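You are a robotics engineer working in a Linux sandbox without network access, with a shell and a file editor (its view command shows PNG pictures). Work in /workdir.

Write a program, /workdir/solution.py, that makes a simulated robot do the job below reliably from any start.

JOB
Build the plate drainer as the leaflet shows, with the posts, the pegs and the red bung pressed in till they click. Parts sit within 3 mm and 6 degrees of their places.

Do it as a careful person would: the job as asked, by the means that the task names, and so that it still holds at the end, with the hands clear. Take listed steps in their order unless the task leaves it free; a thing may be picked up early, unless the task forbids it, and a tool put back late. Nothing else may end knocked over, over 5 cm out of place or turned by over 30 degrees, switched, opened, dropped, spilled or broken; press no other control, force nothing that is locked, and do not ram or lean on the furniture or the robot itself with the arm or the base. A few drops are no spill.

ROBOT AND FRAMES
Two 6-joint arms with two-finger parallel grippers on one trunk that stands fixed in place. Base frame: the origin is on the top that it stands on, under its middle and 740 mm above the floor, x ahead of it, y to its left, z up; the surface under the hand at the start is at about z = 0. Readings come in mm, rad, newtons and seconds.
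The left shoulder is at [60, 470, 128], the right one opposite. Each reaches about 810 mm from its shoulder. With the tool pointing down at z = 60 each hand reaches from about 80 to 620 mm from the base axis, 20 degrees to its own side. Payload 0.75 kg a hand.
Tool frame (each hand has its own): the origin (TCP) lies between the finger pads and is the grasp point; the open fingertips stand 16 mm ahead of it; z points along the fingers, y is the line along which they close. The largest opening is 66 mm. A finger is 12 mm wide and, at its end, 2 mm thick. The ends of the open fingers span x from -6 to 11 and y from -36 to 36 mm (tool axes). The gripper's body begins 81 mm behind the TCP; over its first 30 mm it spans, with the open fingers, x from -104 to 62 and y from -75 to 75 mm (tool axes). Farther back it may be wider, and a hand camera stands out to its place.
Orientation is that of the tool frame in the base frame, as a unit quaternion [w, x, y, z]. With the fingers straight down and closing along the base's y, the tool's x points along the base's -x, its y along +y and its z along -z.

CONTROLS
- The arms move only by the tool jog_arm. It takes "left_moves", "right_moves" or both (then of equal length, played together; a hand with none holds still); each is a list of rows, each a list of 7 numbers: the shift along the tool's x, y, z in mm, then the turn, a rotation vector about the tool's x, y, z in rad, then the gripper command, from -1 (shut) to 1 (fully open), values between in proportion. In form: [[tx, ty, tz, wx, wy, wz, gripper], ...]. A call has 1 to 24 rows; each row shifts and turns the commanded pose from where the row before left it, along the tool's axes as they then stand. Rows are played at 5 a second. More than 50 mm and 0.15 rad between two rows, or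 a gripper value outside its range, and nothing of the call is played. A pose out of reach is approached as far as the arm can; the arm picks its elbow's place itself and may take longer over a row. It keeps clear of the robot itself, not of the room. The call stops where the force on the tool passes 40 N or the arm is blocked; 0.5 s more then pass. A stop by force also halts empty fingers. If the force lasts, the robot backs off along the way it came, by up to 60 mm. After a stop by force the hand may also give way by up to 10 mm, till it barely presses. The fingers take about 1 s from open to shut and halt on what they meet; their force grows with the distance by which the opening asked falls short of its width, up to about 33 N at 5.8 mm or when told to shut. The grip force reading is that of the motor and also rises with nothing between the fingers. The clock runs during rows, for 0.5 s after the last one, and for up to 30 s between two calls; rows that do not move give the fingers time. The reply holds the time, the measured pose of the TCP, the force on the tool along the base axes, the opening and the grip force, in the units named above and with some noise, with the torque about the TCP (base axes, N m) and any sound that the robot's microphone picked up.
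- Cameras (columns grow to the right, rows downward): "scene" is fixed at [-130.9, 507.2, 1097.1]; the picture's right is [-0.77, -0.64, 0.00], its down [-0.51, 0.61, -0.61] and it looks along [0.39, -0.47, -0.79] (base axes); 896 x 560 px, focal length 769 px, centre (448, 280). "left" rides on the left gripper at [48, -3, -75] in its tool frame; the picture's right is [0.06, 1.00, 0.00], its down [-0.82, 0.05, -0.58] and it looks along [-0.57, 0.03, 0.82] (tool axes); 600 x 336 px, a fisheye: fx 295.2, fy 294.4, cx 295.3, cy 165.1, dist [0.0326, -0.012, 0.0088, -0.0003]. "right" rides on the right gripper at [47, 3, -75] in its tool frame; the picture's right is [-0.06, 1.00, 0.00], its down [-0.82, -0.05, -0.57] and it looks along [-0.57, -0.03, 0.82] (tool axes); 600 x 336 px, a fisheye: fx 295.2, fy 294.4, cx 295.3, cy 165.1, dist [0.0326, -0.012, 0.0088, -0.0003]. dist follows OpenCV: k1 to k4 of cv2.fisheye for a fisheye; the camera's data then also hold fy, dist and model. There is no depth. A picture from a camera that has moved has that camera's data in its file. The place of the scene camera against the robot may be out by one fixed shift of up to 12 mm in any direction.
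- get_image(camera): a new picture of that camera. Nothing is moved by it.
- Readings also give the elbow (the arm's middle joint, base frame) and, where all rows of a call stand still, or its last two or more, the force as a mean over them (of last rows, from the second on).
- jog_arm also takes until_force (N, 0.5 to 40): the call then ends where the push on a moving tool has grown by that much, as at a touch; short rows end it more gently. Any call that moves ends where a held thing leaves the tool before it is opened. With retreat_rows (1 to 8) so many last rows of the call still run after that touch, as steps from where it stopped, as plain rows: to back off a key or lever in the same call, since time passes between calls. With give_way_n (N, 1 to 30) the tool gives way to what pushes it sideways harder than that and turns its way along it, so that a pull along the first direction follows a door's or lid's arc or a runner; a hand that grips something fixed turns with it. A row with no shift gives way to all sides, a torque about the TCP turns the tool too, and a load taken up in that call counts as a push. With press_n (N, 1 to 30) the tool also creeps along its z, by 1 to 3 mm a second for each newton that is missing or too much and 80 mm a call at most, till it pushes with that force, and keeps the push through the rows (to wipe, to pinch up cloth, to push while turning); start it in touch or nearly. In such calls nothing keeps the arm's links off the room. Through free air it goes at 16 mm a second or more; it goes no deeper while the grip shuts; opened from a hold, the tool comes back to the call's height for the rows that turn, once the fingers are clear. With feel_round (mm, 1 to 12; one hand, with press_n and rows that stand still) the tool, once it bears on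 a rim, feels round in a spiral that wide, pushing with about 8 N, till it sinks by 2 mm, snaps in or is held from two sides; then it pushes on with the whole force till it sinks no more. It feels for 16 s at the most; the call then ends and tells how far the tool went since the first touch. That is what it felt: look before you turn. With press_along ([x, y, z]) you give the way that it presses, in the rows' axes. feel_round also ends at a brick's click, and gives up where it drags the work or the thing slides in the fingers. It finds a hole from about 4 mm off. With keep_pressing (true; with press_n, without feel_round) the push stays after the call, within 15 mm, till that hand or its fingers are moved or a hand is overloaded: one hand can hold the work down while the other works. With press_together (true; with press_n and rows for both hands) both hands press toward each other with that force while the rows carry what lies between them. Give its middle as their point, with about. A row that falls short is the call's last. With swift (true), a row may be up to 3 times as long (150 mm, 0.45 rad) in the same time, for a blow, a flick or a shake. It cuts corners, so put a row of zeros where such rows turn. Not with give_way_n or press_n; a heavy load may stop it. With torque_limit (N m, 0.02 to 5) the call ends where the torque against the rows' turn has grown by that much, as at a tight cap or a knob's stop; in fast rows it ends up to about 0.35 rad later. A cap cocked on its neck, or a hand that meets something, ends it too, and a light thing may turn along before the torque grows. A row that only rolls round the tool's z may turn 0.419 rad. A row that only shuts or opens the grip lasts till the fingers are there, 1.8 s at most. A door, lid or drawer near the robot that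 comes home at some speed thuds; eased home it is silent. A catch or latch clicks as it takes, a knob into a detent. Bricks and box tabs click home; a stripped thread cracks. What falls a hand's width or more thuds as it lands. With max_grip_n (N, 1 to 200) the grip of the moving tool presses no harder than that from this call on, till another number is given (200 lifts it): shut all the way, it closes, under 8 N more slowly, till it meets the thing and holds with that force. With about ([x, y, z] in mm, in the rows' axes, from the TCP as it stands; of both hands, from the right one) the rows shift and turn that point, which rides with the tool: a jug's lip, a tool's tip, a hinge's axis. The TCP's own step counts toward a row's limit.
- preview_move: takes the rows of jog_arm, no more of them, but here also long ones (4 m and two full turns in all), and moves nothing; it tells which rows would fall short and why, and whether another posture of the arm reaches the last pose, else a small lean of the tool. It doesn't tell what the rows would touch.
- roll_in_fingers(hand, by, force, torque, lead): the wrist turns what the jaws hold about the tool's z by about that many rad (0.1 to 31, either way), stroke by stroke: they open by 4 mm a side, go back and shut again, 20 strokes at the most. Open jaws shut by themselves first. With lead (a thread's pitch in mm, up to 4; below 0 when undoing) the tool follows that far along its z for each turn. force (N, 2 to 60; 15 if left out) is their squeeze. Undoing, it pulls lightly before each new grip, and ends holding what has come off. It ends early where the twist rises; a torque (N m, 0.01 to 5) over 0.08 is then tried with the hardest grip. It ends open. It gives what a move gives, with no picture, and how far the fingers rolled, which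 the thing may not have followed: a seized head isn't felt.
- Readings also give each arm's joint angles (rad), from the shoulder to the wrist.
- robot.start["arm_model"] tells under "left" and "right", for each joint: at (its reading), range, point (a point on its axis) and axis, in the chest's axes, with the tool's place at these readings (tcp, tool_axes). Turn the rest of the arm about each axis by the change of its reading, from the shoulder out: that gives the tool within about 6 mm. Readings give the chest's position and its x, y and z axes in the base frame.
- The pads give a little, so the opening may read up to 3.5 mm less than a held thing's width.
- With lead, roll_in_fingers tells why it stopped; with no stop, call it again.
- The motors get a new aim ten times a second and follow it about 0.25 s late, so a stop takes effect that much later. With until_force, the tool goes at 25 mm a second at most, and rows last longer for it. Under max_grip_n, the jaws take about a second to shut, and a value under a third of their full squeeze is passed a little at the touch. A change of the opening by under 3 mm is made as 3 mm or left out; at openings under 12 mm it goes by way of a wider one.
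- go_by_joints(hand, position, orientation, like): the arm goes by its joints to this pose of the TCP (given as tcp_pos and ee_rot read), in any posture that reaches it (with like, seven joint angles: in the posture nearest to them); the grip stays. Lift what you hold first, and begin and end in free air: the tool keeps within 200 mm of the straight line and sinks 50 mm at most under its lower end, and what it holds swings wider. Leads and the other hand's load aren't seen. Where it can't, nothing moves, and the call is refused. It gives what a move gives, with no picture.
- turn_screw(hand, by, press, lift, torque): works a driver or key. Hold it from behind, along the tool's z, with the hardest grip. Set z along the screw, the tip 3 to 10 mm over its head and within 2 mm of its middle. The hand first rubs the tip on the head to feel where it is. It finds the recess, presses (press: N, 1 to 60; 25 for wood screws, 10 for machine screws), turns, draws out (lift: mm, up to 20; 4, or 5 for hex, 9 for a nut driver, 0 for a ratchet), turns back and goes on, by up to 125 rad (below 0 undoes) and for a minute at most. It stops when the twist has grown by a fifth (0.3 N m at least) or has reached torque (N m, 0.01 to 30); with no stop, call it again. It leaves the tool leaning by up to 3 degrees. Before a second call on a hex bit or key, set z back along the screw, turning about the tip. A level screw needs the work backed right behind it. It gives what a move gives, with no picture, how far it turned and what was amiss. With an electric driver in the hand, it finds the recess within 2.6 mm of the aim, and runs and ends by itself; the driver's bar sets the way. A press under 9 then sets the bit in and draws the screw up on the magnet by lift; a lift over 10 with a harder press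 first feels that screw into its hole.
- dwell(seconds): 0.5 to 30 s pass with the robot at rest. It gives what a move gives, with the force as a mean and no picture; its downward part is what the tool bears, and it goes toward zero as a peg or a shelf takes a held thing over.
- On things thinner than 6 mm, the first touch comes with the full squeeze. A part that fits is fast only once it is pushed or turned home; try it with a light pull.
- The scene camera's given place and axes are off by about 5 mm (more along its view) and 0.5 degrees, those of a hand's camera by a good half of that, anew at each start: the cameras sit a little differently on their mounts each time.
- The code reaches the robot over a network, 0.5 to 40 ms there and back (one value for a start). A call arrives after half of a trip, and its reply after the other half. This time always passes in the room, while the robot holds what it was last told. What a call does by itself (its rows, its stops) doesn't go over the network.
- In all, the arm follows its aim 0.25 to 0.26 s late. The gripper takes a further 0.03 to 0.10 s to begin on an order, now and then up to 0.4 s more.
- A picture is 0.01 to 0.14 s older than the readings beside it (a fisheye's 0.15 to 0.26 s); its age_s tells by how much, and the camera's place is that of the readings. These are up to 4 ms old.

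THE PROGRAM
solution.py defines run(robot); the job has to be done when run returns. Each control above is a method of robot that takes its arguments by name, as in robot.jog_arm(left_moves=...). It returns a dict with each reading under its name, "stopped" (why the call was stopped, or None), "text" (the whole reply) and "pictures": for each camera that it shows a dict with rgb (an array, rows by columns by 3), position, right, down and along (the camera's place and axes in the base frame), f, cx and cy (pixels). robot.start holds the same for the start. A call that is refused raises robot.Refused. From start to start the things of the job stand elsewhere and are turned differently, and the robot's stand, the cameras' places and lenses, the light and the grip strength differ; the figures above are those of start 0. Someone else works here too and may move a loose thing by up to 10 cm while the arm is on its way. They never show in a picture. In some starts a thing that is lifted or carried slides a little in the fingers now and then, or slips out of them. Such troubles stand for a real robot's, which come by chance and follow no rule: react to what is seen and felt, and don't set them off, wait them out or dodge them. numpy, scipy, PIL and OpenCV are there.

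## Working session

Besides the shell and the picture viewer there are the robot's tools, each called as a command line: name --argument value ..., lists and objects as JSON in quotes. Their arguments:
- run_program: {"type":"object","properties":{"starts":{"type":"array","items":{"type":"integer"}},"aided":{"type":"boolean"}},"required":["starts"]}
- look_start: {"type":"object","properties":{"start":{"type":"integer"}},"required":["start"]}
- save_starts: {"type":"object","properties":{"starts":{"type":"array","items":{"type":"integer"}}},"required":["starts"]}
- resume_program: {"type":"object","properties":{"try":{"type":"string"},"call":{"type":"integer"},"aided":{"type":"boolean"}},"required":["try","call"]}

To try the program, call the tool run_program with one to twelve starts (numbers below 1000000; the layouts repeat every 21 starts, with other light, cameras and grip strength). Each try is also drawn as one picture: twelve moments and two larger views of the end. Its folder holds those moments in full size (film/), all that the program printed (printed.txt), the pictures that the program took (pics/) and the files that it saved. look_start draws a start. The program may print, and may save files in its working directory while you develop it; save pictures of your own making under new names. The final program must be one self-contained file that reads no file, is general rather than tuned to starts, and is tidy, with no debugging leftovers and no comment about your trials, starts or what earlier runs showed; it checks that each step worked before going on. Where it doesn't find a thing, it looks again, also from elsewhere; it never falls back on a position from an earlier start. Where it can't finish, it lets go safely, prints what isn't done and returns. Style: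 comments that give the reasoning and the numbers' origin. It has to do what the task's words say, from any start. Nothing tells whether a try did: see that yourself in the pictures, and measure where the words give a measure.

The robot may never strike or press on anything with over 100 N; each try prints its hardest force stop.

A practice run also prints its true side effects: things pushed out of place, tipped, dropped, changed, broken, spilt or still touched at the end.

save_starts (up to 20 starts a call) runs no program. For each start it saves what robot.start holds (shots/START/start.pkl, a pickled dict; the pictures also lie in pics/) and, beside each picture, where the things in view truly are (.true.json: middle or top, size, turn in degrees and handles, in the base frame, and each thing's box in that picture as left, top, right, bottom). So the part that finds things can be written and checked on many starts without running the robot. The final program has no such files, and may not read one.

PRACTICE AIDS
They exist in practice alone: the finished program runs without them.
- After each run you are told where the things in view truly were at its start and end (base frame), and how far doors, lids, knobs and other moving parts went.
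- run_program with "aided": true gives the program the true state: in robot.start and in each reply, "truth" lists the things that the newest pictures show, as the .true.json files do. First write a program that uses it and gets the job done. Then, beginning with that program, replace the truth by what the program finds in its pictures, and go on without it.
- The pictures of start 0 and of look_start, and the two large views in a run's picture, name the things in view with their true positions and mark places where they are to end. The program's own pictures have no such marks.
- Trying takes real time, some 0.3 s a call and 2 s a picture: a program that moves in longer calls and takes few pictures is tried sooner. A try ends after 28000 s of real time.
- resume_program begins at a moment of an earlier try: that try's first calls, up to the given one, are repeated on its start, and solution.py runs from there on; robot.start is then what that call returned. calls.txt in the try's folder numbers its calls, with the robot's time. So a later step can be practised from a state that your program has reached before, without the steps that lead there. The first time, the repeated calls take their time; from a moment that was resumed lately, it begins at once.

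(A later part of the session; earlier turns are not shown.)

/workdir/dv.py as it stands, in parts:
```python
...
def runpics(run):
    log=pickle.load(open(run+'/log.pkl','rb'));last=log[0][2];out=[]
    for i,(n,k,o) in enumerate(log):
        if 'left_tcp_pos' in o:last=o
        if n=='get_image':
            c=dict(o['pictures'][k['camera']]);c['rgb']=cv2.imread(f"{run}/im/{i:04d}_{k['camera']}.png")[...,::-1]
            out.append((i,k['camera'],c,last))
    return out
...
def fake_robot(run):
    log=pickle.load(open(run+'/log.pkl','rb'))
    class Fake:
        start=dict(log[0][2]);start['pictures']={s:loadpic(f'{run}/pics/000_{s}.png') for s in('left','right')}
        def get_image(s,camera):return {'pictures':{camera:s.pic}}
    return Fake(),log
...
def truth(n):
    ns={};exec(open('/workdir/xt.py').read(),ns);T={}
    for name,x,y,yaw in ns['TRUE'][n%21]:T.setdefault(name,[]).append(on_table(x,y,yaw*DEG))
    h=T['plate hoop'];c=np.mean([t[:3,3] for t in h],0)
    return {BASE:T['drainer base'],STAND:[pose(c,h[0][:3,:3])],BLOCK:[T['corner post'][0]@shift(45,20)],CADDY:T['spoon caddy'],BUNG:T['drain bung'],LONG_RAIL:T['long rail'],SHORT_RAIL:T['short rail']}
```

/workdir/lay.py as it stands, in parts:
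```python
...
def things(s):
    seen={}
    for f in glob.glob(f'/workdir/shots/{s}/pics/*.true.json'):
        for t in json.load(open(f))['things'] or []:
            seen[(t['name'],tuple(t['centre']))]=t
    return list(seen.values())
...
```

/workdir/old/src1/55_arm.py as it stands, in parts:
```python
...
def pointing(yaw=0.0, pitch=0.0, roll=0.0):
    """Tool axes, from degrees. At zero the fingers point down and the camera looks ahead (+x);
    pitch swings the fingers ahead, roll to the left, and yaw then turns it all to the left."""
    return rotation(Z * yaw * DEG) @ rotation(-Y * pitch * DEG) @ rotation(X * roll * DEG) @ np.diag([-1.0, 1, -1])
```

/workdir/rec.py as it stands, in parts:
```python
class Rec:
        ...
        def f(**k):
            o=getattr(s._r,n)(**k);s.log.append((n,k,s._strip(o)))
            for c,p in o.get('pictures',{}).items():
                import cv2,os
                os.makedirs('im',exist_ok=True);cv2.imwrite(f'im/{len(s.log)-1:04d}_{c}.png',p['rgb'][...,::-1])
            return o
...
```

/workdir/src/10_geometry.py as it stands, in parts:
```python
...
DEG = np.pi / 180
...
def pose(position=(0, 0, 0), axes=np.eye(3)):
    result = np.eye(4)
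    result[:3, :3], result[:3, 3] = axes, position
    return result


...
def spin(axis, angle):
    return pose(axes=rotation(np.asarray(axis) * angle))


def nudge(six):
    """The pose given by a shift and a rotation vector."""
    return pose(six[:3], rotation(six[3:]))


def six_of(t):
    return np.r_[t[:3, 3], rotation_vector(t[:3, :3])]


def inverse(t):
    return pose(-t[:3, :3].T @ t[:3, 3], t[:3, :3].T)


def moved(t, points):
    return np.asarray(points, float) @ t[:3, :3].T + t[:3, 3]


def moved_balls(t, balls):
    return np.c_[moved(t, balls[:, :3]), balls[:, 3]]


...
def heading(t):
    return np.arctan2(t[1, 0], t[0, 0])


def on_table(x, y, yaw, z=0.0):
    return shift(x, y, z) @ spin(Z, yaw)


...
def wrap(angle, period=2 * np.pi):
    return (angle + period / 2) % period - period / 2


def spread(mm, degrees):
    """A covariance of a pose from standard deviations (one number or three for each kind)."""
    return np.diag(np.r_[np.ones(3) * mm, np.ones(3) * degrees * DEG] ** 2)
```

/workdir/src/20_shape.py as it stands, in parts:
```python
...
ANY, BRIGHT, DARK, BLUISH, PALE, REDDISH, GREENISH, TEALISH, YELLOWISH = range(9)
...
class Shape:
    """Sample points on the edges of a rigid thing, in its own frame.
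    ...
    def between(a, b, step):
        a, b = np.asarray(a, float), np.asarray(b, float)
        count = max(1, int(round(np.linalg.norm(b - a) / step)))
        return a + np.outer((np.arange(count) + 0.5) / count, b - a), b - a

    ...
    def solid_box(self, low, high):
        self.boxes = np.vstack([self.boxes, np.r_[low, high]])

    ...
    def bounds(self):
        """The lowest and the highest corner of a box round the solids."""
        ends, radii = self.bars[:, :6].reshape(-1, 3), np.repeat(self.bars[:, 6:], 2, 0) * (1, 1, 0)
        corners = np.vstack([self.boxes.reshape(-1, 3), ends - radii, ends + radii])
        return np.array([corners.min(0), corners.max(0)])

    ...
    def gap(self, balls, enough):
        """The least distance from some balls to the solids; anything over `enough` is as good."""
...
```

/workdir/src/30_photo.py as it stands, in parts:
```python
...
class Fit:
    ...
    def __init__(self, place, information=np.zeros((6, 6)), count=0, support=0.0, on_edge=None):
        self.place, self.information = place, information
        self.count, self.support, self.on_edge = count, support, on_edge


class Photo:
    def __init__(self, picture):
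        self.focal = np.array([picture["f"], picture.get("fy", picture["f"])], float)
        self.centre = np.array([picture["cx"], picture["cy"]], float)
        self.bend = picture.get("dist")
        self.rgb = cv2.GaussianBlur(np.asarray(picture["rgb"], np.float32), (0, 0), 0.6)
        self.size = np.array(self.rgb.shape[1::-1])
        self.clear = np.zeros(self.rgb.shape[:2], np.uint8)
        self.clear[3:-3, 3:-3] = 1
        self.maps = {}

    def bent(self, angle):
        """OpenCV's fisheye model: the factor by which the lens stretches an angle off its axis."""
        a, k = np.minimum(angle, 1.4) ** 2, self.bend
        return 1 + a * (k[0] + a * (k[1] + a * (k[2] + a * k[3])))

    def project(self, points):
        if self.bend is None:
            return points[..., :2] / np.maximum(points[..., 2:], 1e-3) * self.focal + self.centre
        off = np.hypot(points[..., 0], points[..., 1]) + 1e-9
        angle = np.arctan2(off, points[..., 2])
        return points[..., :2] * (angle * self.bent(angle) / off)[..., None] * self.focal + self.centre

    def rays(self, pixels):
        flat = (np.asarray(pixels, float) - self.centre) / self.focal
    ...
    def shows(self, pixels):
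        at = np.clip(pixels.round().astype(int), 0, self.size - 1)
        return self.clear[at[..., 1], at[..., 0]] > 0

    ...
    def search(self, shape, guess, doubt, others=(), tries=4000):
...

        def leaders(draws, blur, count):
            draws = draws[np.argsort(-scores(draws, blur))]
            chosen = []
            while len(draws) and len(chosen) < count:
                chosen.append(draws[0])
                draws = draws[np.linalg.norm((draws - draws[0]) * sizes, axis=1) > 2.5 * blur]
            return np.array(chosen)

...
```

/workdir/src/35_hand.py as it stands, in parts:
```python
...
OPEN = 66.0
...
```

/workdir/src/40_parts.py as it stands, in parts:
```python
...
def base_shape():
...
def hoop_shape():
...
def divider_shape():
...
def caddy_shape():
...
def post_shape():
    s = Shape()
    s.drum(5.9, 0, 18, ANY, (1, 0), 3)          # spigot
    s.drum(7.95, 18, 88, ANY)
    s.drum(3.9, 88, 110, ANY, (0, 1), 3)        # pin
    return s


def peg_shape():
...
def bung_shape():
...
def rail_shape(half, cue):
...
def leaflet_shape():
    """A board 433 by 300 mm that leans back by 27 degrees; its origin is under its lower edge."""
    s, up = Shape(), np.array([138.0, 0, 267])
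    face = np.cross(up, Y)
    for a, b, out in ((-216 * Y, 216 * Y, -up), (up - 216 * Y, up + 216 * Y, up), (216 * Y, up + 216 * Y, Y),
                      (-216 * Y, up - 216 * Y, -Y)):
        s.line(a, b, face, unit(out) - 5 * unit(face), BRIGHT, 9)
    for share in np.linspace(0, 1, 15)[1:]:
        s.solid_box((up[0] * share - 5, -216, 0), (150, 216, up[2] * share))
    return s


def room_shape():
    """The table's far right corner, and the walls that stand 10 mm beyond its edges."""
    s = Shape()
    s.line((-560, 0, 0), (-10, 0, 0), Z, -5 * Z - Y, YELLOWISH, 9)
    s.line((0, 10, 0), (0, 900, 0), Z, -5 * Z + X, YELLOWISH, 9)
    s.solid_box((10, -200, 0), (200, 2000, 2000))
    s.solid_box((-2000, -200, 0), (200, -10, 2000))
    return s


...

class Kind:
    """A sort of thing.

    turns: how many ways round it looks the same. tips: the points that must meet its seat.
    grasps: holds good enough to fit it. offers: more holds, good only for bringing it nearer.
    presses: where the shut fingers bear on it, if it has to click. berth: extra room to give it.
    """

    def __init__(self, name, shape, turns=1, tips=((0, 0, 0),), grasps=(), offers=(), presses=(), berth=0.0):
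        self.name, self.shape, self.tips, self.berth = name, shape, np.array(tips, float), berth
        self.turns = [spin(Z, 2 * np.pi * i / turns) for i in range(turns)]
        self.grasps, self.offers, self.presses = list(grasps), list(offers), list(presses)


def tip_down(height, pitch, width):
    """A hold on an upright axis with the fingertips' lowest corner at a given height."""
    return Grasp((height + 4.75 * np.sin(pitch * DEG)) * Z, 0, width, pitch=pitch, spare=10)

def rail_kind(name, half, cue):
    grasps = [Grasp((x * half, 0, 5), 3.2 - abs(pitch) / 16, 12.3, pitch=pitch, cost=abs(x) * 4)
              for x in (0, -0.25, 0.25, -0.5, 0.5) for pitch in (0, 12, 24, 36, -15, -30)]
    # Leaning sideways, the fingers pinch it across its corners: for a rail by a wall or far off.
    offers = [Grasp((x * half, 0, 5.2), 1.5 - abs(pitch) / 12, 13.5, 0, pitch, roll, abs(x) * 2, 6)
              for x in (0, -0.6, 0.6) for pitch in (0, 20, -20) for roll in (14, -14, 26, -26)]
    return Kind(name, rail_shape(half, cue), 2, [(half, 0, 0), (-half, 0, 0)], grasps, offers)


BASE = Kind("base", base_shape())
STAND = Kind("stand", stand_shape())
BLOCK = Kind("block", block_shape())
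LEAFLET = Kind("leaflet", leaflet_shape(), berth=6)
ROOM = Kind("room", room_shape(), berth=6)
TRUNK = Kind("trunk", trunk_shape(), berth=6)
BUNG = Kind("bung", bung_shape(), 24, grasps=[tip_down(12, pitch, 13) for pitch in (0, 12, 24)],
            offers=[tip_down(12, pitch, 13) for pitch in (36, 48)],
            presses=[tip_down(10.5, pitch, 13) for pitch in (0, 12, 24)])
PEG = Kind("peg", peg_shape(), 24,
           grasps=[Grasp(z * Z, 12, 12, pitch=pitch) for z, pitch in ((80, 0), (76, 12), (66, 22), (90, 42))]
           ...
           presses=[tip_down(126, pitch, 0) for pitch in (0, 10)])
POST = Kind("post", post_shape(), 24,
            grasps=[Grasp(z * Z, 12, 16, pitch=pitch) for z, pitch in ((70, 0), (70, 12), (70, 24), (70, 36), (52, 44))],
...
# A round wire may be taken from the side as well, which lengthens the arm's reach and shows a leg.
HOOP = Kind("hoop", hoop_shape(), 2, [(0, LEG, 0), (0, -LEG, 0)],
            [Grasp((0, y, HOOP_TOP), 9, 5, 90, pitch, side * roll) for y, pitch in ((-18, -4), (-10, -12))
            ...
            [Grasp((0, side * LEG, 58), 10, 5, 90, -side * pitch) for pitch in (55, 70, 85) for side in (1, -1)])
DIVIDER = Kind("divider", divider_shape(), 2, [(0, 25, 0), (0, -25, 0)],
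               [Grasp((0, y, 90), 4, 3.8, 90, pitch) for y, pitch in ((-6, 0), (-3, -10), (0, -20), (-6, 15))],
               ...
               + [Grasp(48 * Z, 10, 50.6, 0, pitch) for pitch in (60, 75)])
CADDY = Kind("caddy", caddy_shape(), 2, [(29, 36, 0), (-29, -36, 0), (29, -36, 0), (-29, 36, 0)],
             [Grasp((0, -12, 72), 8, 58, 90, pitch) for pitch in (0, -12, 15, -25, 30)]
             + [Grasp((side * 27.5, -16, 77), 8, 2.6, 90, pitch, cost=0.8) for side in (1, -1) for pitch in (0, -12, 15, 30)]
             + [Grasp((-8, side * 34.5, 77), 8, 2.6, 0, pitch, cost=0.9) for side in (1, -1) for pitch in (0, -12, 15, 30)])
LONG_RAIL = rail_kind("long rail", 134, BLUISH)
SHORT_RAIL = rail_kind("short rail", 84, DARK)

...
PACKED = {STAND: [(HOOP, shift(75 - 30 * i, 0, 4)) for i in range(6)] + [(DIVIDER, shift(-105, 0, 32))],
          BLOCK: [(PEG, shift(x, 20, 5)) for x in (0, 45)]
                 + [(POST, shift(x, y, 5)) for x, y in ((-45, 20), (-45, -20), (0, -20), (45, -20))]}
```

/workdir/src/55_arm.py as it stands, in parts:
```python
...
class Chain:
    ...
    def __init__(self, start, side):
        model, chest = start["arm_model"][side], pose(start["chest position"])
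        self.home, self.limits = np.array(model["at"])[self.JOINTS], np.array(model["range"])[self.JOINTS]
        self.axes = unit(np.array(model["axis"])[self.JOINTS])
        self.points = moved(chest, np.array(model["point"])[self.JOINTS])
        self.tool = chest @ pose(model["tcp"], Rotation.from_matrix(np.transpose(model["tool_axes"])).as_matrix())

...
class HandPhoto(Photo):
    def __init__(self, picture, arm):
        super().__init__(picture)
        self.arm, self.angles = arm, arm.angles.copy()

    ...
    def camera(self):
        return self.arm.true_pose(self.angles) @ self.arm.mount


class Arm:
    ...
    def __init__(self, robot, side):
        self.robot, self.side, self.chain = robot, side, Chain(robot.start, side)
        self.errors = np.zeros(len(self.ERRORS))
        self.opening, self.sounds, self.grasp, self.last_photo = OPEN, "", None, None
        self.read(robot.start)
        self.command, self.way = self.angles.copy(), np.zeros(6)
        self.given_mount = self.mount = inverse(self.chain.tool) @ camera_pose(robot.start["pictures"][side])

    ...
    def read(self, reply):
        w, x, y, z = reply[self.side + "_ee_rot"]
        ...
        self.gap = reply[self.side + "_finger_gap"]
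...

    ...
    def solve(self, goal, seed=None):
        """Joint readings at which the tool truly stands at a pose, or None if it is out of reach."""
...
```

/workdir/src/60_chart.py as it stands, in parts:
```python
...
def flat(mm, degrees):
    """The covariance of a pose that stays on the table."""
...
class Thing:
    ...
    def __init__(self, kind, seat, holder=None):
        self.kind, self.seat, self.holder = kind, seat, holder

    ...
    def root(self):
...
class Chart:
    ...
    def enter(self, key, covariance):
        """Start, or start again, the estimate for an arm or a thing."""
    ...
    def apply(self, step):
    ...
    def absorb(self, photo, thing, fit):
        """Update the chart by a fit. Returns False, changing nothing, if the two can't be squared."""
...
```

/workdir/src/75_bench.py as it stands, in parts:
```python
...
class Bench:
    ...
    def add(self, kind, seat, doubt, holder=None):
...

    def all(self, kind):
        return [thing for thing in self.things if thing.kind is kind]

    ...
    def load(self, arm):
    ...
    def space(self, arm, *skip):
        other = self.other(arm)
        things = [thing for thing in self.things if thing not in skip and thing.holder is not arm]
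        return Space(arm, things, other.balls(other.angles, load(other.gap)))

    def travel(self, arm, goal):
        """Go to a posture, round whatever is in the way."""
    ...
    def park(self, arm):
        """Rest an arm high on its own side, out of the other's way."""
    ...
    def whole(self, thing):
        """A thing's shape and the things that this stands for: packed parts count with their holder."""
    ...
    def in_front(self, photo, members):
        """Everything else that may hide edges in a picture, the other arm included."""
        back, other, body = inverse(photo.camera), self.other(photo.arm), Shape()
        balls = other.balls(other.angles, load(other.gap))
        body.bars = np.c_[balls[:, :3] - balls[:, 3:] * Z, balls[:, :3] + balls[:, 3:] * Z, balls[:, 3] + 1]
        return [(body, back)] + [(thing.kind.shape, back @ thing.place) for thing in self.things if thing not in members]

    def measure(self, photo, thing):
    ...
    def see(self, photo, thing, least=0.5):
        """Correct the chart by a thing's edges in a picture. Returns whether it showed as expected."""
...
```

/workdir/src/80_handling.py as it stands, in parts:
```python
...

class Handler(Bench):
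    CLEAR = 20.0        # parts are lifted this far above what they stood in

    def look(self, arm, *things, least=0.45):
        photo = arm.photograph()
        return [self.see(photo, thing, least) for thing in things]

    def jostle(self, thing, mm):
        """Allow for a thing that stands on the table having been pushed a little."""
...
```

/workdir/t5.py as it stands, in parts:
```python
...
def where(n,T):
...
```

View /workdir/v/a.png

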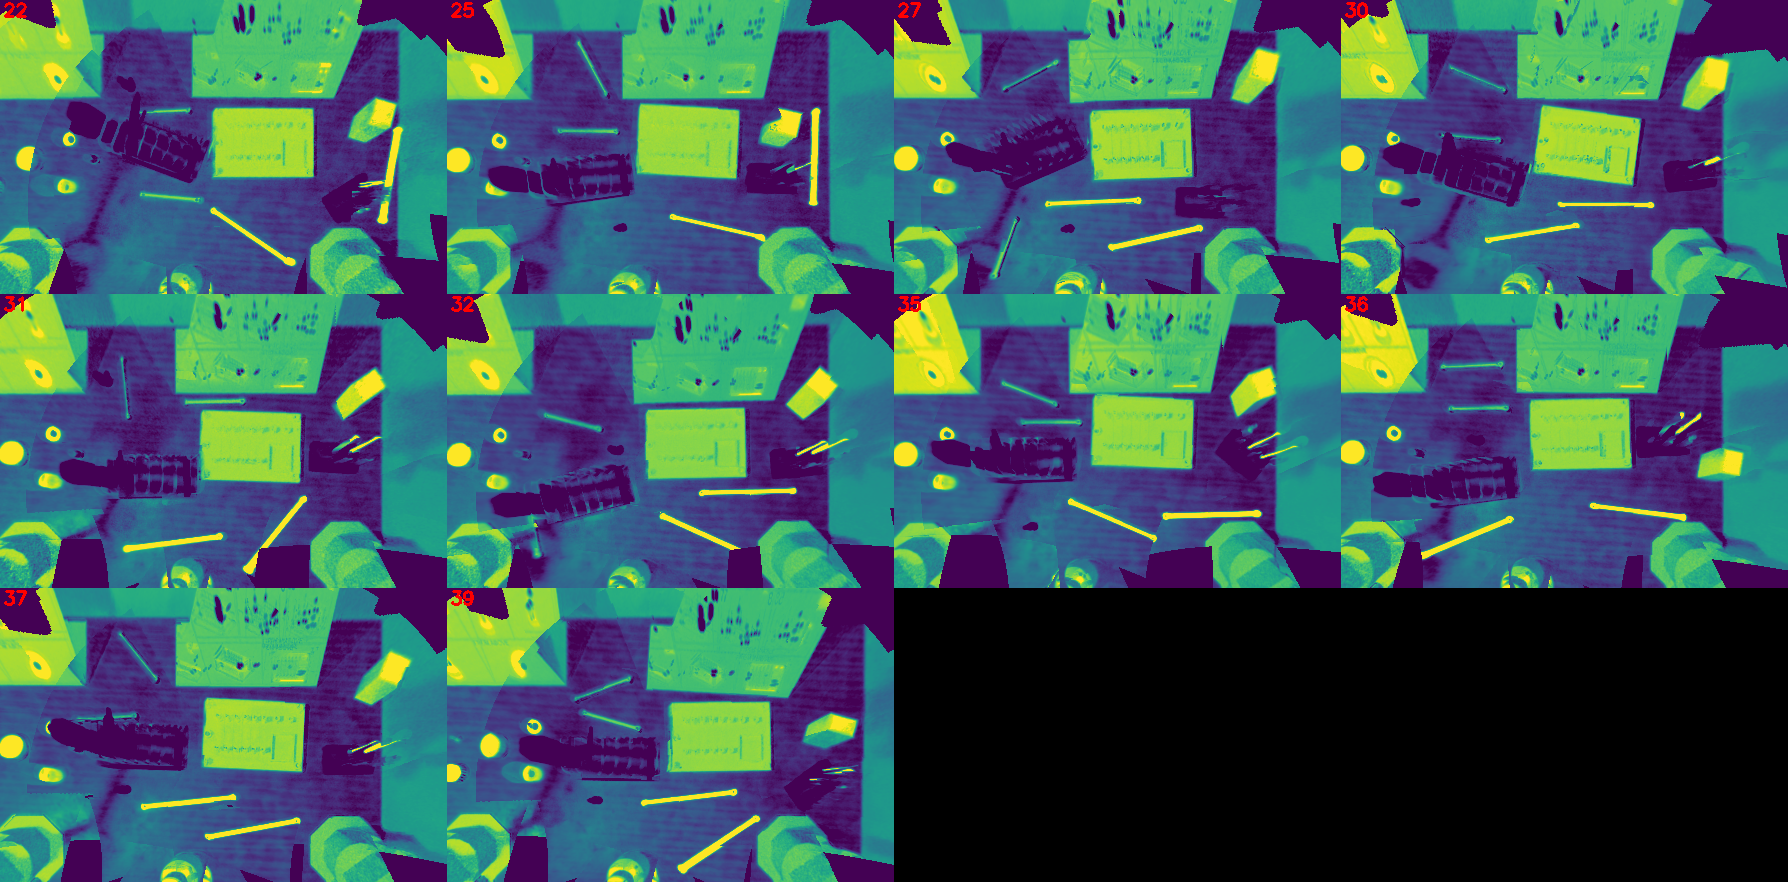

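```bash
cd /workdir && python3 - <<'E'
p='src/30_photo.py';s=open(p).read()
s=s.replace('''        self.count, self.support, self.on_edge = count, support, on_edge

''','''        self.count, self.support, self.on_edge = count, support, on_edge

    @property
    def merit(self):
        """Log odds against chance, which gives a support of up to 0.35. Some six points count as one."""
        return 0.38 * self.count * (self.support - 0.35)


def climb(draws, scores, sizes, stages):
    """Hill climbing by random steps. Returns several distinct leaders, the best first.

    `sizes` tells how far a unit of each coordinate moves the shape. A stage names the coarseness
    for `scores`, how far to scatter the leaders, how far apart to keep them and how many.
    """
    random = np.random.default_rng(0)
    for coarseness, scatter, apart, count in stages:
        if scatter:
            more = np.repeat(draws, 1200 // len(draws), 0)
            draws = np.vstack([draws, more + random.normal(size=more.shape) * np.minimum(scatter / sizes, 0.6)])
        draws, leaders = draws[np.argsort(-scores(draws, coarseness))], []
        while len(draws) and len(leaders) < count:
            leaders.append(draws[0])
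            draws = draws[np.linalg.norm((draws - draws[0]) * sizes, axis=1) > apart]
        draws = np.array(leaders)
    return draws

''')
a=s.index('        def leaders(draws, blur, count):')
s=s[:a]+'''        def odds(fit):
            # The guess is mostly right, but things do get knocked: its errors have long tails.
            astray = np.linalg.solve(root, six_of(inverse(guess) @ fit.place))
            return fit.merit - 6 * np.log1p(astray @ astray / 6)

        best = climb(1.2 * random.normal(size=(tries, 6)), scores, sizes,
                     [(3, 0, 7.5, 25), (3, 4.0, 7.5, 15), (2, 2.5, 5, 8), (1, 1.5, 2.5, 5), (1, 0.8, 2.5, 3)])
        starts = [guess] + [guess @ nudge(root @ ways @ b) for b in best]
        return max((self.fit(shape, guess, doubt, others, 5.0, start) for start in starts), key=odds)

    @cached_property
    def tints(self):
        """Logarithms of blue over red, of green over their mean, and of brightness."""
        red, green, blue = np.log(np.maximum(self.rgb, 0) + 4).transpose(2, 0, 1)
        return np.dstack([blue - red, green - (red + blue) / 2, green])

    def against(self, wood):
        """The tints less those of the wood, which takes out the camera's colour cast and exposure."""
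        unlike = abs(self.tints[..., 0] - wood[0]) + (self.clear == 0)
        return self.tints - np.r_[wood, np.median(self.tints[unlike <= max(0.1, np.percentile(unlike, 5)), 2])]

    def scan(self, table, bodies, halo, wood):
        """Rough places on the table, as (score, pose), at which some points fall on their paints.

        `bodies` maps paints to points; the `halo` points lie round them and should miss the paints.
        """
        tints, random, eye = self.against(wood).astype(np.float32), np.random.default_rng(0), inverse(table)
        maps, draws = [], []
        for paint, points in bodies.items():
            mask = cv2.inRange(tints, *paint) // 255 * self.clear
            layer = cv2.dilate(mask, np.ones((3, 3))).astype(np.float32)
            maps.append({blur: (cv2.GaussianBlur(layer, (0, 0), blur) - 0.5) * self.clear for blur in (1, 2)})
            # A draw supposes that a painted pixel shows one of the points, at a random heading.
            rays = self.rays(np.argwhere(mask)[:, ::-1]) @ eye[:3, :3].T
            rays = rays[rays[:, 2] < -eye[2, 3] / 800]
            if len(rays) < 12:
                return []
            ray, point, yaw = random.choice(rays, 6000), random.choice(points, 6000), random.uniform(-np.pi, np.pi, 6000)
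            hit = eye[:3, 3] + ray * ((point[:, 2] - eye[2, 3]) / ray[:, 2])[:, None]
            draws.append(np.c_[(hit - Rotation.from_rotvec(np.outer(yaw, Z)).apply(point))[:, :2] / 100, yaw])
        samples = [random.choice(points, 48) for points in bodies.values()]

        def pixels(draws, points):
            flat_ = 100 * (draws[:, :1] + 1j * draws[:, 1:2]) + np.exp(1j * draws[:, 2:]) * (points[:, 0] + 1j * points[:, 1])
            seen = moved(table, np.dstack([flat_.real, flat_.imag, points[:, 2] + 0 * flat_.real])).astype(np.float32)
            return tuple(np.clip(self.project(seen).round().astype(int), 0, self.size - 1).transpose(2, 0, 1)[::-1])

        def scores(draws, blur):
            around = pixels(draws, halo)
            return np.mean([layers[blur][pixels(draws, points)].mean(1) - 0.6 * layers[blur][around].mean(1)
                            for layers, points in zip(maps, samples)], 0)

        sizes = np.array([100, 100, np.hypot(halo[:, 0], halo[:, 1]).mean()])
        best = climb(np.vstack(draws), scores, sizes, [(2, 0, 25, 30), (2, 12, 25, 15), (1, 5, 25, 8), (1, 2, 30, 4)])
        return [(score, on_table(100 * x, 100 * y, yaw)) for score, (x, y, yaw) in zip(scores(best, 1), best)]

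'''
open(p,'w').write(s)

p='src/40_parts.py';s=open(p).read()
s=s.replace('''    for share in np.linspace(0, 1, 15)[1:]:
        s.solid_box((up[0] * share - 5, -216, 0), (150, 216, up[2] * share))''','''    for share in np.linspace(0, 1, 15)[1:]:
        s.solid_box((up[0] * share - 5, -216, 0), (200, 216, up[2] * share))''')
s=s.replace('''class Kind:
    """A sort of thing.

    turns:''','''# Paints: the lowest and highest tints (see Photo.tints) against the table's wood, with a margin
# for shade and glare.
GREY = (0.2, -0.15, -1.2), (0.7, 0.1, 0.8)
BLACK = (0.16, -0.15, -3.0), (0.7, 0.1, -0.25)
WHITE = (0.15, -0.15, 0.1), (0.7, 0.1, 3.0)
BLUE = (0.62, -0.25, -3.0), (3.0, 0.1, 3.0)
TEAL = (0.5, 0.12, -3.0), (3.0, 0.55, 3.0)
GREEN = (-0.1, 0.28, -3.0), (0.65, 3.0, 3.0)
YELLOW = (-3.0, 0.15, -3.0), (-0.3, 3.0, 3.0)
RED = (-3.0, -3.0, -3.0), (0.2, -0.22, 3.0)


class Kind:
    """A sort of thing.

    turns:''')
s=s.replace('''    def __init__(self, name, shape, turns=1, tips=((0, 0, 0),), grasps=(), offers=(), presses=(), berth=0.0):
        self.name, self.shape, self.tips, self.berth = name, shape, np.array(tips, float), berth
''','''    def __init__(self, name, shape, paint=None, turns=1, tips=((0, 0, 0),), grasps=(), offers=(), presses=(), berth=0.0):
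        self.name, self.shape, self.paint, self.tips, self.berth = name, shape, paint, np.array(tips, float), berth
''')
s=s.replace('def rail_kind(name, half, cue):','def rail_kind(name, half, cue, paint):').replace('rail_shape(half, cue), 2,','rail_shape(half, cue), paint, 2,')
for a,b in [('base_shape())','base_shape(), GREY)'),('leaflet_shape(), berth','leaflet_shape(), WHITE, berth'),('bung_shape(), 24','bung_shape(), RED, 24'),('peg_shape(), 24','peg_shape(), TEAL, 24'),('post_shape(), 24','post_shape(), None, 24'),
  ('hoop_shape(), 2','hoop_shape(), WHITE, 2'),('divider_shape(), 2','divider_shape(), YELLOW, 2'),('caddy_shape(), 2','caddy_shape(), GREEN, 2'),('134, BLUISH)','134, BLUISH, BLUE)'),('84, DARK)','84, DARK, BLACK)')]:
    assert a in s,a;s=s.replace(a,b)
open(p,'w').write(s)
p='src/55_arm.py';s=open(p).read()
s=s.replace('''self.opening, self.sounds, self.grasp, self.last_photo = OPEN, "", None, None''','''self.opening, self.sounds, self.grasp, self.last_photo, self.wood = OPEN, "", None, None, None''')
open(p,'w').write(s)
E
cat > src/77_survey.py <<'E'
# ---------------------------------------------------------------------------------------------
# The survey: finding the things, the walls and the arms' errors.
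# ---------------------------------------------------------------------------------------------

class Surveyor(Bench):
    # High over the table and between the shoulders, where nothing that stands on it can be met:
    # the tool's position, then its yaw and pitch. Together they show all that the arms can reach.
    OVERVIEWS = {"right": [((200, -240, 290), (10, -22)), ((270, -240, 310), (5, -3)), ((330, -250, 340), (0, 13)),
                           ((290, -330, 320), (-75, 5)), ((250, -130, 300), (70, 0))],
                 "left": [((200, 160, 270), (-10, -20)), ((260, 150, 290), (-5, -2)), ((320, 150, 320), (0, 14)),
                          ((290, 260, 310), (60, 8)), ((260, 100, 300), (-75, 5))]}

    def overview(self):
        photos = []
        for arm in self.right, self.left:
            self.park(self.other(arm))
            for position, angles in self.OVERVIEWS[arm.side]:
                self.travel(arm, arm.solve(pose(position, pointing(*angles))))
                photos.append(self.photograph(arm))
        return photos

    def photograph(self, arm):
        photo = arm.photograph()
        if arm.wood is None:
            # Most of an overview is table, and nearly all the rest is bluer than that.
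            tints = photo.tints[photo.clear > 0]
            blueness = np.percentile(tints[:, 0], 25)
            arm.wood = blueness, np.median(tints[abs(tints[:, 0] - blueness) < 0.05, 1])
        return photo

    def sightings(self, thing, photos):
        """Where the paints of a thing, or of what it holds, suggest that it stands: (photo, pose)."""
        shape, members = self.whole(thing)
        bodies, (low, high) = {}, shape.bounds + [[-12], [12]]
        for member in members:
            if member.kind.paint:
                points = moved(inverse(thing.place) @ member.place, member.kind.shape.samples[:, :3])
                bodies[member.kind.paint] = np.vstack([bodies.get(member.kind.paint, points[:0]), points])
        corners = np.array([(low[0], low[1], 0), (high[0], low[1], 0), (high[0], high[1], 0), (low[0], high[1], 0)])
        halo = np.vstack([Shape.between(a, b, sum(high[:2] - low[:2]) / 14)[0] for a, b in zip(corners, np.roll(corners, 1, 0))])
        found = [(score, photo, place) for photo in photos
                 for score, place in photo.scan(inverse(photo.camera), bodies, halo, photo.arm.wood)]
        found = sorted((f for f in found if f[0] > 0.1 and self.vacant(thing, f[2])), key=lambda f: -f[0])
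        return [f[1:] for f in found[:10]]

    def vacant(self, thing, place):
        """Whether a thing could stand at a place, going by the others known."""
        low, high = thing.kind.shape.bounds
        middle = np.array([[*moved(place, (low + high) / 2 * (1, 1, 0) + 3 * Z), 0]])
        return all(other.kind.shape.gap(moved_balls(inverse(other.place), middle), 9) > 8
                   for other in self.things if other.root is not thing)

    def find(self, thing, photos):
        """Look for a thing anywhere on the table in some pictures, and chart it."""
        fits = []
        for photo, place in self.sightings(thing, photos):
            # Paint alone doesn't tell which way round the base or a holder stands.
            for turn in (0, np.pi)[:1 + (thing.kind in (BASE, BLOCK))]:
                thing.seat = place @ spin(Z, turn)
                self.chart.enter(thing, flat(8, 20 if thing.kind is CADDY else 5))
                fits.append((self.measure(photo, thing), photo))
        for fit, photo in sorted(fits, key=lambda f: -f[0].merit):
            place = photo.camera @ fit.place
            thing.seat = on_table(*place[:2, 3], heading(place))
            self.chart.enter(thing, flat(100, 30))
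            if fit.support > 0.5 and fit.count >= 20 and self.chart.absorb(photo, thing, fit):
                for other in photos:
                    if other is not photo:
                        self.see(other, thing)
                return True
        return False

    def find_room(self, photos):
        """The table ends where its wood gives way to the paler walls along a whole line."""
        xs, ys = np.arange(180, 1000, 3.0), np.arange(-900, 400, 3.0)
        grid, bluest = np.dstack(np.meshgrid(xs, ys, 0, indexing="ij")), np.full((len(xs), len(ys)), np.nan)
        for photo in photos:
            seen = moved(inverse(photo.camera), grid)
            pixels = photo.project(seen).astype(np.float32)
            blueness = cv2.remap(photo.tints[..., 0], pixels, None, cv2.INTER_LINEAR) - photo.arm.wood[0]
            bluest = np.fmin(bluest, np.where(photo.shows(pixels) & (np.linalg.norm(seen, axis=2) < 750), blueness, np.nan))

        def edge(lines, outward):
            level = np.array([np.percentile(line[np.isfinite(line)], 12) if np.isfinite(line).sum() > 20 else np.nan
                              for line in lines])
            steps = [level[i + 2:i + 12].min() - level[i - 8:i - 1].max() for i in range(8, len(level) - 12)]
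            return outward[8 + np.nanargmax(steps)]

        room = self.add(ROOM, on_table(edge(bluest, xs), edge(bluest.T[::-1], ys[::-1]), 0), flat(5, 1.5))
        for photo in photos:
            self.see(photo, room, 0.3)

    def survey(self, photos):
        for kind in (BASE, ROOM, LEAFLET, LEAFLET, STAND, BLOCK, CADDY, BUNG, LONG_RAIL, LONG_RAIL, SHORT_RAIL, SHORT_RAIL):
            if kind is ROOM:
                self.find_room(photos)
                continue
            thing = self.add(kind, np.eye(4), flat(100, 30))
            for part, seat in PACKED.get(kind, ()):
                self.add(part, seat, spread(0.2, 0.3), thing)
            thing.found = self.find(thing, photos)
E
sed -i 's/^class Handler(Bench)/class Handler(Surveyor)/' src/80_handling.py
cat > t10.py <<'E'
from dv import *
def offline(run,keep=(0,1,2,4,5,6,7,8,10,11)):
    rob,log=fake_robot(run);B=Surveyor(rob);C=pickle.load(open(run+'/cal.pkl','rb'));P=[]
    for a in B.arms:a.mount=C[a.side][1]
    for k,(i,cam,c,o) in enumerate(runpics(run)):
        if k not in keep:continue
        for a in B.arms:a.read(o)
        rob.pic=c;P.append(B.photograph(getattr(B,cam)));P[-1].number=i
    return B,P
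if __name__=='__main__':
  for run in sys.argv[1:]:
    t0=time.time();B,P=offline(run);T=truth(int(run.split('start')[1]));B.survey(P)
    g=T[BASE][0]@inverse(B.all(BASE)[0].place);out=[]
    for t in B.things[1:]:
        if t.holder:continue
        p=g@t.place if t.kind is not BASE else t.place
        if t.kind in T:
            q=min(T[t.kind],key=lambda q:np.linalg.norm(q[:3,3]-p[:3,3]));e=np.r_[p[:2,3]-q[:2,3],0 if t.kind is BUNG else wrap(heading(p)-heading(q),2*np.pi/len(t.kind.turns))/DEG]
        else:e=np.r_[p[:2,3],heading(p)/DEG]
        out.append(f"{t.kind.name.split()[0]}{'' if getattr(t,'found',1) else ' MISSING'} "+','.join(f'{v:.0f}' for v in e))
    print(run[-2:],f'{time.time()-t0:.0f}s',' | '.join(out),flush=True)
E
export OMP_NUM_THREADS=1 OPENBLAS_NUM_THREADS=1; (python3 t10.py runs/012_start{22,25,27,30,31} > /tmp/a.txt 2>&1 &) ; python3 t10.py runs/012_start{32,35,36,37,39} 2>&1 | tail -20; sleep 5; cat /tmp/a.txt | tail
```

```text
32 28s base -5,-4,-0 | room 247,-586,1 | leaflet MISSING 781,-244,-119 | leaflet MISSING 584,-527,-163 | stand MISSING -61,202,-178 | block MISSING -327,479,85 | caddy MISSING 32,318,47 | bung MISSING -365,-49,0 | long -1,-1,-0 | long MISSING -95,94,-69 | short MISSING 1,11,1 | short MISSING -431,-766,-29
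35 50s base -7,-11,-1 | room 747,36,0 | leaflet MISSING 564,513,172 | leaflet MISSING 420,-747,72 | stand -2,0,1 | block 2,0,0 | caddy 2,-0,1 | bung -2,-1,0 | long -0,-2,1 | long MISSING 161,618,55 | short -2,1,1 | short -2,0,1
36 45s base -4,-5,0 | room 301,363,-0 | leaflet MISSING 377,-712,71 | leaflet MISSING 937,127,126 | stand MISSING 294,-158,99 | block -2,0,-1 | caddy MISSING -3,100,-69 | bung 3,-0,0 | long -2,1,-0 | long MISSING 185,297,29 | short 3,-1,-1 | short 3,-2,-0
37 40s base 1,-9,0 | room 415,-583,-0 | leaflet MISSING 321,-383,167 | leaflet MISSING 707,58,122 | stand 2,1,-1 | block -2,2,-0 | caddy MISSING -171,828,72 | bung 3,1,0 | long -0,2,0 | long 1,1,-0 | short MISSING -369,369,6 | short MISSING -484,186,83
39 33s base -5,-3,-1 | room 379,-686,-0 | leaflet MISSING 363,-76,-170 | leaflet MISSING 335,-418,165 | stand MISSING 288,-334,-121 | block MISSING 112,914,-27 | caddy MISSING -90,783,85 | bung MISSING -199,-108,0 | long -0,-1,-0 | long MISSING 84,452,86 | short MISSING -651,-738,-52 | short MISSING -520,18,84
22 29s base 5,-2,0 | room 476,275,-0 | leaflet MISSING 429,-690,77 | leaflet MISSING 822,-278,-133 | stand MISSING 361,-48,168 | block -3,0,-1 | caddy MISSING 404,370,42 | bung MISSING -578,-165,0 | long 13,24,-0 | long -2,1,-0 | short 4,-91,-0 | short MISSING -331,-124,-69
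25 49s base 2,-2,-0 | room 745,-584,0 | leaflet 694,115,107 | leaflet MISSING 273,2,-102 | stand -2,-1,-0 | block 1,-0,0 | caddy 1,-0,1 | bung -2,-1,0 | long 2,-2,0 | long -2,-2,0 | short -3,0,0 | short MISSING -533,-569,-70
27 51s base 5,4,0 | room 741,-584,-0 | leaflet MISSING 564,643,-175 | leaflet MISSING 703,85,110 | stand 0,-0,-0 | block -2,-0,0 | caddy MISSING -60,108,-13 | bung -3,-0,0 | long -3,-0,-0 | long -1,-1,-1 | short -1,2,-1 | short MISSING -9,-517,-1
30 27s base -0,5,-0 | room 383,334,0 | leaflet MISSING 380,-735,63 | leaflet MISSING 464,-487,133 | stand MISSING 278,-279,21 | block MISSING 58,1002,62 | caddy MISSING -550,486,-77 | bung MISSING 0,2,0 | long -1,0,0 | long -3,-1,1 | short -1,1,1 | short MISSING -572,-790,-53
31 43s base -0,1,1 | room 744,-588,-0 | leaflet MISSING 272,-345,-13 | leaflet MISSING 592,510,180 | stand 1,1,-0 | block MISSING 34,924,-130 | caddy MISSING -197,717,56 | bung 0,-2,0 | long 0,-0,-1 | long -1,0,-0 | short -0,-1,0 | short MISSING 118,156,5
```

```bash
cd /workdir && python3 - <<'E'
p='src/77_survey.py';s=open(p).read()
s=s.replace('''            level = np.array([np.percentile(line[np.isfinite(line)], 12) if np.isfinite(line).sum() > 20 else np.nan
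                              for line in lines])
''','''            level = np.array([np.percentile(line[np.isfinite(line)], 20) if np.isfinite(line).sum() > 40 else np.nan
                              for line in np.clip(lines, -0.03, 0.2)])
''')
open(p,'w').write(s)
E
cat > t11.py <<'E'
from t10 import *
ims=[]
for run in sys.argv[1:]:
    B,P=offline(run);b=B.add(BASE,np.eye(4),flat(1,1));B.find(b,P);B.find_room(P);r=B.all(ROOM)[0].place;print(run,r[:2,3],heading(r)/DEG)
    t=B.add(LEAFLET,np.eye(4),flat(1,1))
    for ph,pl in B.sightings(t,P)[:8]:
        t.seat=pl;B.chart.enter(t,flat(8,5));f=B.measure(ph,t);q=ph.camera@f.place
        print('  ',ph.number,pl[:2,3],round(heading(pl)/DEG),'->',q[:3,3],round(heading(q)/DEG),f.count,round(f.support,2))
E
python3 t11.py runs/012_start{22,31,36}
```

```text
runs/012_start22 [ 747.54 -636.98] -0.12789054199293431
   24 [560.44 465.24] -180 -> [565.56 464.05   0.58] -175 46 0.3
   24 [554.01 463.55] 178 -> [554.74 463.3    0.03] -179 50 0.17
   11 [ 437.43 -705.17] 78 -> [ 437.52 -706.63    0.03] 78 70 0.05
   24 [561.59 566.39] 176 -> [561.59 566.39  -0.  ] 176 0 0.0
   7 [ 762.58 -295.01] -111 -> [ 759.48 -292.52   -0.04] -110 43 0.17
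   24 [558.67 561.79] 177 -> [558.67 561.79  -0.  ] 177 0 0.0
   11 [ 444.01 -677.59] 82 -> [ 445.71 -678.66   -0.  ] 83 36 0.05
   7 [ 587.78 -204.95] -117 -> [ 591.41 -206.18    0.  ] -116 9 0.11
runs/012_start31 [ 743.93 -583.73] 0.1281349026355907
   7 [ 748.62 -262.28] -116 -> [ 748.62 -262.28    0.  ] -116 0 0.0
   7 [ 758.59 -240.92] -110 -> [ 758.59 -240.92    0.  ] -110 0 0.0
   24 [584.86 521.  ] 180 -> [583.92 522.48  -0.03] -179 58 0.13
   24 [565.35 516.27] 173 -> [568.57 512.25   0.04] 172 63 0.09
   24 [565.92 710.86] 173 -> [565.92 710.86   0.  ] 173 0 0.0
   24 [562.95 645.88] -174 -> [560.52 650.02   0.14] -173 64 0.14
   11 [ 620.8  -457.23] 179 -> [ 622.56 -457.16    0.04] 180 16 0.12
   5 [ 275.85 -315.48] -18 -> [ 262.48 -306.76   -0.02] -18 63 0.13
runs/012_start36 [ 740.47 -588.61] -0.16173877709021425
   7 [ 746.49 -262.4 ] -117 -> [ 746.44 -262.74   -0.02] -117 20 0.14
   7 [ 574.56 -180.64] -114 -> [ 574.56 -180.64    0.  ] -114 0 0.0
   7 [ 716.33 -242.75] -114 -> [ 716.33 -242.75    0.  ] -114 0 0.0
   7 [ 764.53 -252.62] -110 -> [ 764.53 -252.62    0.  ] -110 0 0.0
   24 [553.87 640.75] -174 -> [545.52 640.63  -0.35] -173 57 0.18
   24 [553.61 640.5 ] -174 -> [545.23 640.33  -0.38] -173 58 0.18
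   24 [555.02 493.09] -175 -> [559.09 488.95   0.12] -175 44 0.1
   24 [556.74 509.7 ] 176 -> [554.99 514.32  -0.02] -180 37 0.16
```

```bash
cd /workdir && python3 - <<'E'
p='src/30_photo.py';s=open(p).read()
s=s.replace("def scan(self, table, bodies, halo, wood):","def scan(self, table, bodies, halo, wood, swing):").replace("random.uniform(-np.pi, np.pi, 6000)","random.uniform(-swing, swing, 6000)")
s=s.replace('''                            for layers, points in zip(maps, samples)], 0)
''','''                            for layers, points in zip(maps, samples)], 0) - (abs(wrap(draws[:, 2])) > swing)
''')
open(p,'w').write(s)
p='src/77_survey.py';s=open(p).read()
s=s.replace('''        found = [(score, photo, place) for photo in photos
                 for score, place in photo.scan(inverse(photo.camera), bodies, halo, photo.arm.wood)]''','''        swing = 0.25 if thing.kind is LEAFLET else np.pi       # a leaflet faces its reader
        found = [(score, photo, place) for photo in photos
                 for score, place in photo.scan(inverse(photo.camera), bodies, halo, photo.arm.wood, swing)]''')
open(p,'w').write(s)
E
python3 t11.py runs/012_start{22,31,36}
```

```text
runs/012_start22 [ 747.54 -636.98] -0.12789054199293431
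   20 [544.93 228.86] -1 -> [545.57 242.12   0.92] 1 118 0.29
   20 [436.41  32.96] -7 -> [449.75  28.09   0.13] -4 105 0.15
   20 [400.11  47.73] -13 -> [391.71  57.47   0.18] -9 100 0.09
   7 [ 434.73 -395.2 ] 8 -> [ 437.28 -387.62   -0.03] 7 92 0.13
   20 [467.35  20.51] 0 -> [468.03  22.13   0.45] 1 106 0.14
   5 [ 316.37 -415.33] 0 -> [ 319.55 -416.48   -0.  ] 0 79 0.1
   7 [ 362.78 -380.13] -10 -> [ 366.25 -386.32    0.06] -7 65 0.14
   24 [229.82 488.16] 1 -> [219.38 486.65  -0.43] 5 98 0.16
runs/012_start31 [ 743.93 -583.73] 0.1281349026355907
   24 [245.1  545.35] -12 -> [244.6  543.13  -0.7 ] -12 114 0.13
   20 [536.87 526.1 ] 1 -> [539.05 516.16  -2.27] 0 105 0.7
   24 [535.05 527.44] 1 -> [537.89 517.58  -3.68] 1 108 0.66
   20 [536.03 273.64] -1 -> [539.86 291.7   -0.94] 1 122 0.25
   24 [215.02 521.08] 5 -> [209.61 512.     0.03] 5 104 0.18
   5 [ 276.53 -337.82] -14 -> [ 273.44 -342.81    0.01] -13 84 0.09
   20 [ 545.86 -159.2 ] 1 -> [ 544.02 -176.63   -0.45] 1 82 0.84
   24 [263.36 530.59] -7 -> [261.52 520.06  -0.81] -6 117 0.15
runs/012_start36 [ 740.47 -588.61] -0.16173877709021425
   20 [ 543.16 -180.03] 1 -> [ 541.29 -183.54    0.08] 0 92 0.71
   20 [537.81 267.02] -1 -> [538.85 266.05   0.43] 0 116 0.22
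   20 [ 556.35 -184.46] 8 -> [ 541.44 -183.62   -0.04] 0 92 0.71
   11 [ 347.13 -795.49] -11 -> [ 347.13 -795.49   -0.  ] -11 0 0.0
   24 [221.32 500.31] 0 -> [213.34 493.36  -0.31] 5 100 0.16
   24 [292.2  287.22] 14 -> [285.69 283.9   -0.9 ] 12 68 0.12
   5 [ 322.15 -344.01] 1 -> [ 320.22 -344.67   -0.14] 0 92 0.15
   24 [221.25 456.96] -5 -> [222.05 455.05  -0.07] -5 88 0.13
```

```bash
cd /workdir && python3 - <<'E'
p='src/77_survey.py';s=open(p).read()
s=s.replace('''                points = moved(inverse(thing.place) @ member.place, member.kind.shape.samples[:, :3])
''','''                points = moved(inverse(thing.place) @ member.place, member.kind.painted)
''')
open(p,'w').write(s)
p='src/40_parts.py';s=open(p).read()
s=s.replace('''        self.grasps, self.offers, self.presses = list(grasps), list(offers), list(presses)
''','''        self.grasps, self.offers, self.presses = list(grasps), list(offers), list(presses)
        # Points that show the paint: a little inside the edges, and low enough to have table behind.
        points = shape.samples[shape.samples[:, 2] < 130, :3]
        self.painted = 0.95 * points + 0.05 * shape.bounds.mean(0)
''')
open(p,'w').write(s)
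E
python3 t11.py runs/012_start{22,31,36}
```

```text
runs/012_start22 [ 747.56 -636.99] -0.1279409909835403
   20 [538.96 464.74] 0 -> [545.03 464.49  -0.13] 0 101 0.75
   11 [ 196.24 -840.1 ] -8 -> [ 196.36 -842.71    0.05] -9 30 0.09
   24 [536.57 456.84] 1 -> [543.4  455.17  -0.6 ] 0 76 0.65
   20 [543.47 411.56] 1 -> [543.97 464.28   1.1 ] 0 101 0.77
   13 [536.48 473.84] 0 -> [542.67 463.65  -0.54] 0 73 0.81
   11 [  170.51 -1017.31] -8 -> [  170.51 -1017.31    -0.  ] -8 0 0.0
   11 [  284.71 -1022.42] -1 -> [  284.71 -1022.42    -0.  ] -1 0 0.0
   13 [537.36 506.4 ] 0 -> [541.59 505.84   0.17] 1 70 0.63
runs/012_start31 [ 746.51 -583.42] 0.28924306891197127
   20 [532.77 509.42] 1 -> [539.39 515.63  -2.01] 0 105 0.7
   24 [530.03 507.81] 1 -> [538.45 517.21  -3.49] 1 107 0.66
   20 [ 544.32 -164.4 ] 0 -> [ 544.37 -177.05   -0.44] 1 82 0.84
   11 [ 288.03 -785.3 ] -8 -> [ 288.03 -785.3     0.  ] -8 0 0.0
   20 [533.75 539.1 ] 0 -> [539.69 515.84  -2.3 ] 0 105 0.7
   3 [ 540.85 -176.57] 0 -> [ 545.92 -169.78    0.03] 0 59 0.92
   13 [532.69 512.08] 1 -> [539.89 515.7    0.73] 1 61 0.85
   20 [558.19 849.74] -10 -> [555.53 845.01  -0.61] -6 63 0.26
runs/012_start36 [ 740.48 -588.59] -0.16119968513031058
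   11 [ 245.9  -797.71] -1 -> [ 245.56 -803.11    0.11] -2 35 0.12
   11 [ 252.51 -811.69] 6 -> [ 252.51 -811.69    0.  ] 6 0 0.0
   20 [533.69 493.35] -1 -> [539.73 509.65  -0.83] 0 77 0.83
   20 [533.69 524.22] -1 -> [540.01 509.94  -1.17] 0 77 0.84
   13 [530.45 503.16] 1 -> [536.15 508.95   0.61] 0 57 0.87
   20 [532.43 462.94] 0 -> [539.47 509.36  -0.52] 0 77 0.83
   3 [ 533.86 -181.72] 1 -> [ 539.65 -175.57    0.05] 0 53 0.96
   20 [ 536.35 -173.56] 1 -> [ 541.2  -183.48    0.15] 0 92 0.72
```

```bash
cd /workdir && python3 - <<'E'
p='src/40_parts.py';s=open(p).read()
s=s.replace('''    s.solid_box((10, -200, 0), (200, 2000, 2000))
    s.solid_box((-2000, -200, 0), (200, -10, 2000))''','''    s.solid_box((10, -2000, 0), (2000, 2000, 2000))
    s.solid_box((-2000, -2000, 0), (2000, -10, 2000))''')
open(p,'w').write(s)
p='src/60_chart.py';s=open(p).read()
s=s.replace("self.kind, self.seat, self.holder = kind, seat, holder","self.kind, self.seat, self.holder, self.lost = kind, seat, holder, False")
open(p,'w').write(s)
p='src/75_bench.py';s=open(p).read()
s=s.replace('''    def all(self, kind):''','''    @property
    def known(self):
        return [thing for thing in self.things if not thing.root.lost]

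    def all(self, kind):''')
s=s.replace("things = [thing for thing in self.things if thing not in skip","things = [thing for thing in self.known if thing not in skip")
s=s.replace("back @ thing.place) for thing in self.things if","back @ thing.place) for thing in self.known if")
open(p,'w').write(s)
p='src/77_survey.py';s=open(p).read()
s=s.replace("for other in self.things if other.root","for other in self.known if other.root")
s=s.replace("thing.found = self.find(thing, photos)","thing.lost = not self.find(thing, photos)")
open(p,'w').write(s)
E
sed -i "s/'' if getattr(t,'found',1) else ' MISSING'/' MISSING' if t.lost else ''/" t10.py
export OMP_NUM_THREADS=1 OPENBLAS_NUM_THREADS=1; python3 t10.py runs/012_start{22,25,27,30,31} > /tmp/a.txt 2>&1 & python3 t10.py runs/012_start{32,35,36,37,39} 2>&1 | tail -20; wait; cat /tmp/a.txt | tail
```

```text
32 60s base -2,-5,-0 | room 745,-584,-0 | leaflet 517,-205,1 | leaflet 541,516,0 | stand -1,1,-0 | block 0,0,0 | caddy 1,0,-0 | bung -0,-0,0 | long 0,-0,0 | long -1,-1,-0 | short -0,1,0 | short MISSING -219,131,-32
35 39s base -6,-8,-1 | room 747,-32,0 | leaflet 540,517,0 | leaflet MISSING 562,879,-12 | stand -2,0,1 | block MISSING 26,956,-97 | caddy MISSING -120,797,15 | bung -3,-2,0 | long MISSING 371,522,-58 | long MISSING 371,522,-58 | short -2,1,1 | short -2,1,1
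36 51s base -1,-6,0 | room 740,-587,-1 | leaflet 548,514,-1 | leaflet 544,-172,-0 | stand 2,2,-1 | block -2,0,-1 | caddy -2,1,-1 | bung 3,-0,0 | long 2,2,-1 | long -2,2,-0 | short 2,-1,-1 | short 2,-2,-0
37 47s base 2,-10,0 | room 746,-585,-0 | leaflet 545,-171,-0 | leaflet 547,515,0 | stand 2,1,-1 | block -2,2,-0 | caddy -3,-1,-0 | bung 2,1,0 | long -1,2,0 | long 1,2,-0 | short 3,-0,0 | short 2,-1,-0
39 50s base -1,-6,-0 | room 746,-251,0 | leaflet 544,415,-0 | leaflet 522,-250,-3 | stand 1,0,-1 | block MISSING 95,879,81 | caddy MISSING -59,781,33 | bung 1,0,0 | long -1,-0,-0 | long -1,-1,-0 | short 1,-0,-0 | short -0,-1,-0
22 60s base 7,-3,0 | room 739,-638,-1 | leaflet 545,465,-0 | leaflet 544,-228,-0 | stand 0,1,-0 | block -2,0,-1 | caddy -2,-1,-0 | bung 0,-1,0 | long -2,2,-0 | long -2,-1,-1 | short -0,-0,0 | short 1,1,-1
25 57s base 3,-5,-0 | room 745,-584,0 | leaflet 543,-169,0 | leaflet 537,516,1 | stand -3,-1,0 | block 1,-0,0 | caddy 1,0,1 | bung -3,-2,0 | long 2,-2,0 | long -0,-2,0 | short -3,0,0 | short -3,0,1
27 46s base 7,3,0 | room 741,-584,-0 | leaflet 535,-171,1 | leaflet 543,513,-0 | stand -0,-0,-0 | block -2,-0,0 | caddy -8,8,89 | bung -3,-0,0 | long -3,-0,-0 | long -2,-1,-1 | short -1,-1,-1 | short -1,2,-1
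30 49s base 7,4,-0 | room 744,-583,-0 | leaflet 541,517,0 | leaflet 543,-170,0 | stand -2,1,-0 | block -0,1,-0 | caddy -0,1,2 | bung -3,1,0 | long -3,-0,0 | long -1,1,0 | short -2,0,0 | short -2,1,1
31 61s base 2,2,1 | room 741,-589,-0 | leaflet 544,-180,-0 | leaflet 545,514,-0 | stand 1,1,-0 | block -2,-0,-0 | caddy -2,-2,-1 | bung 0,-2,0 | long 0,0,-1 | long -1,0,-0 | short -0,-1,-0 | short 1,-2,-1
```

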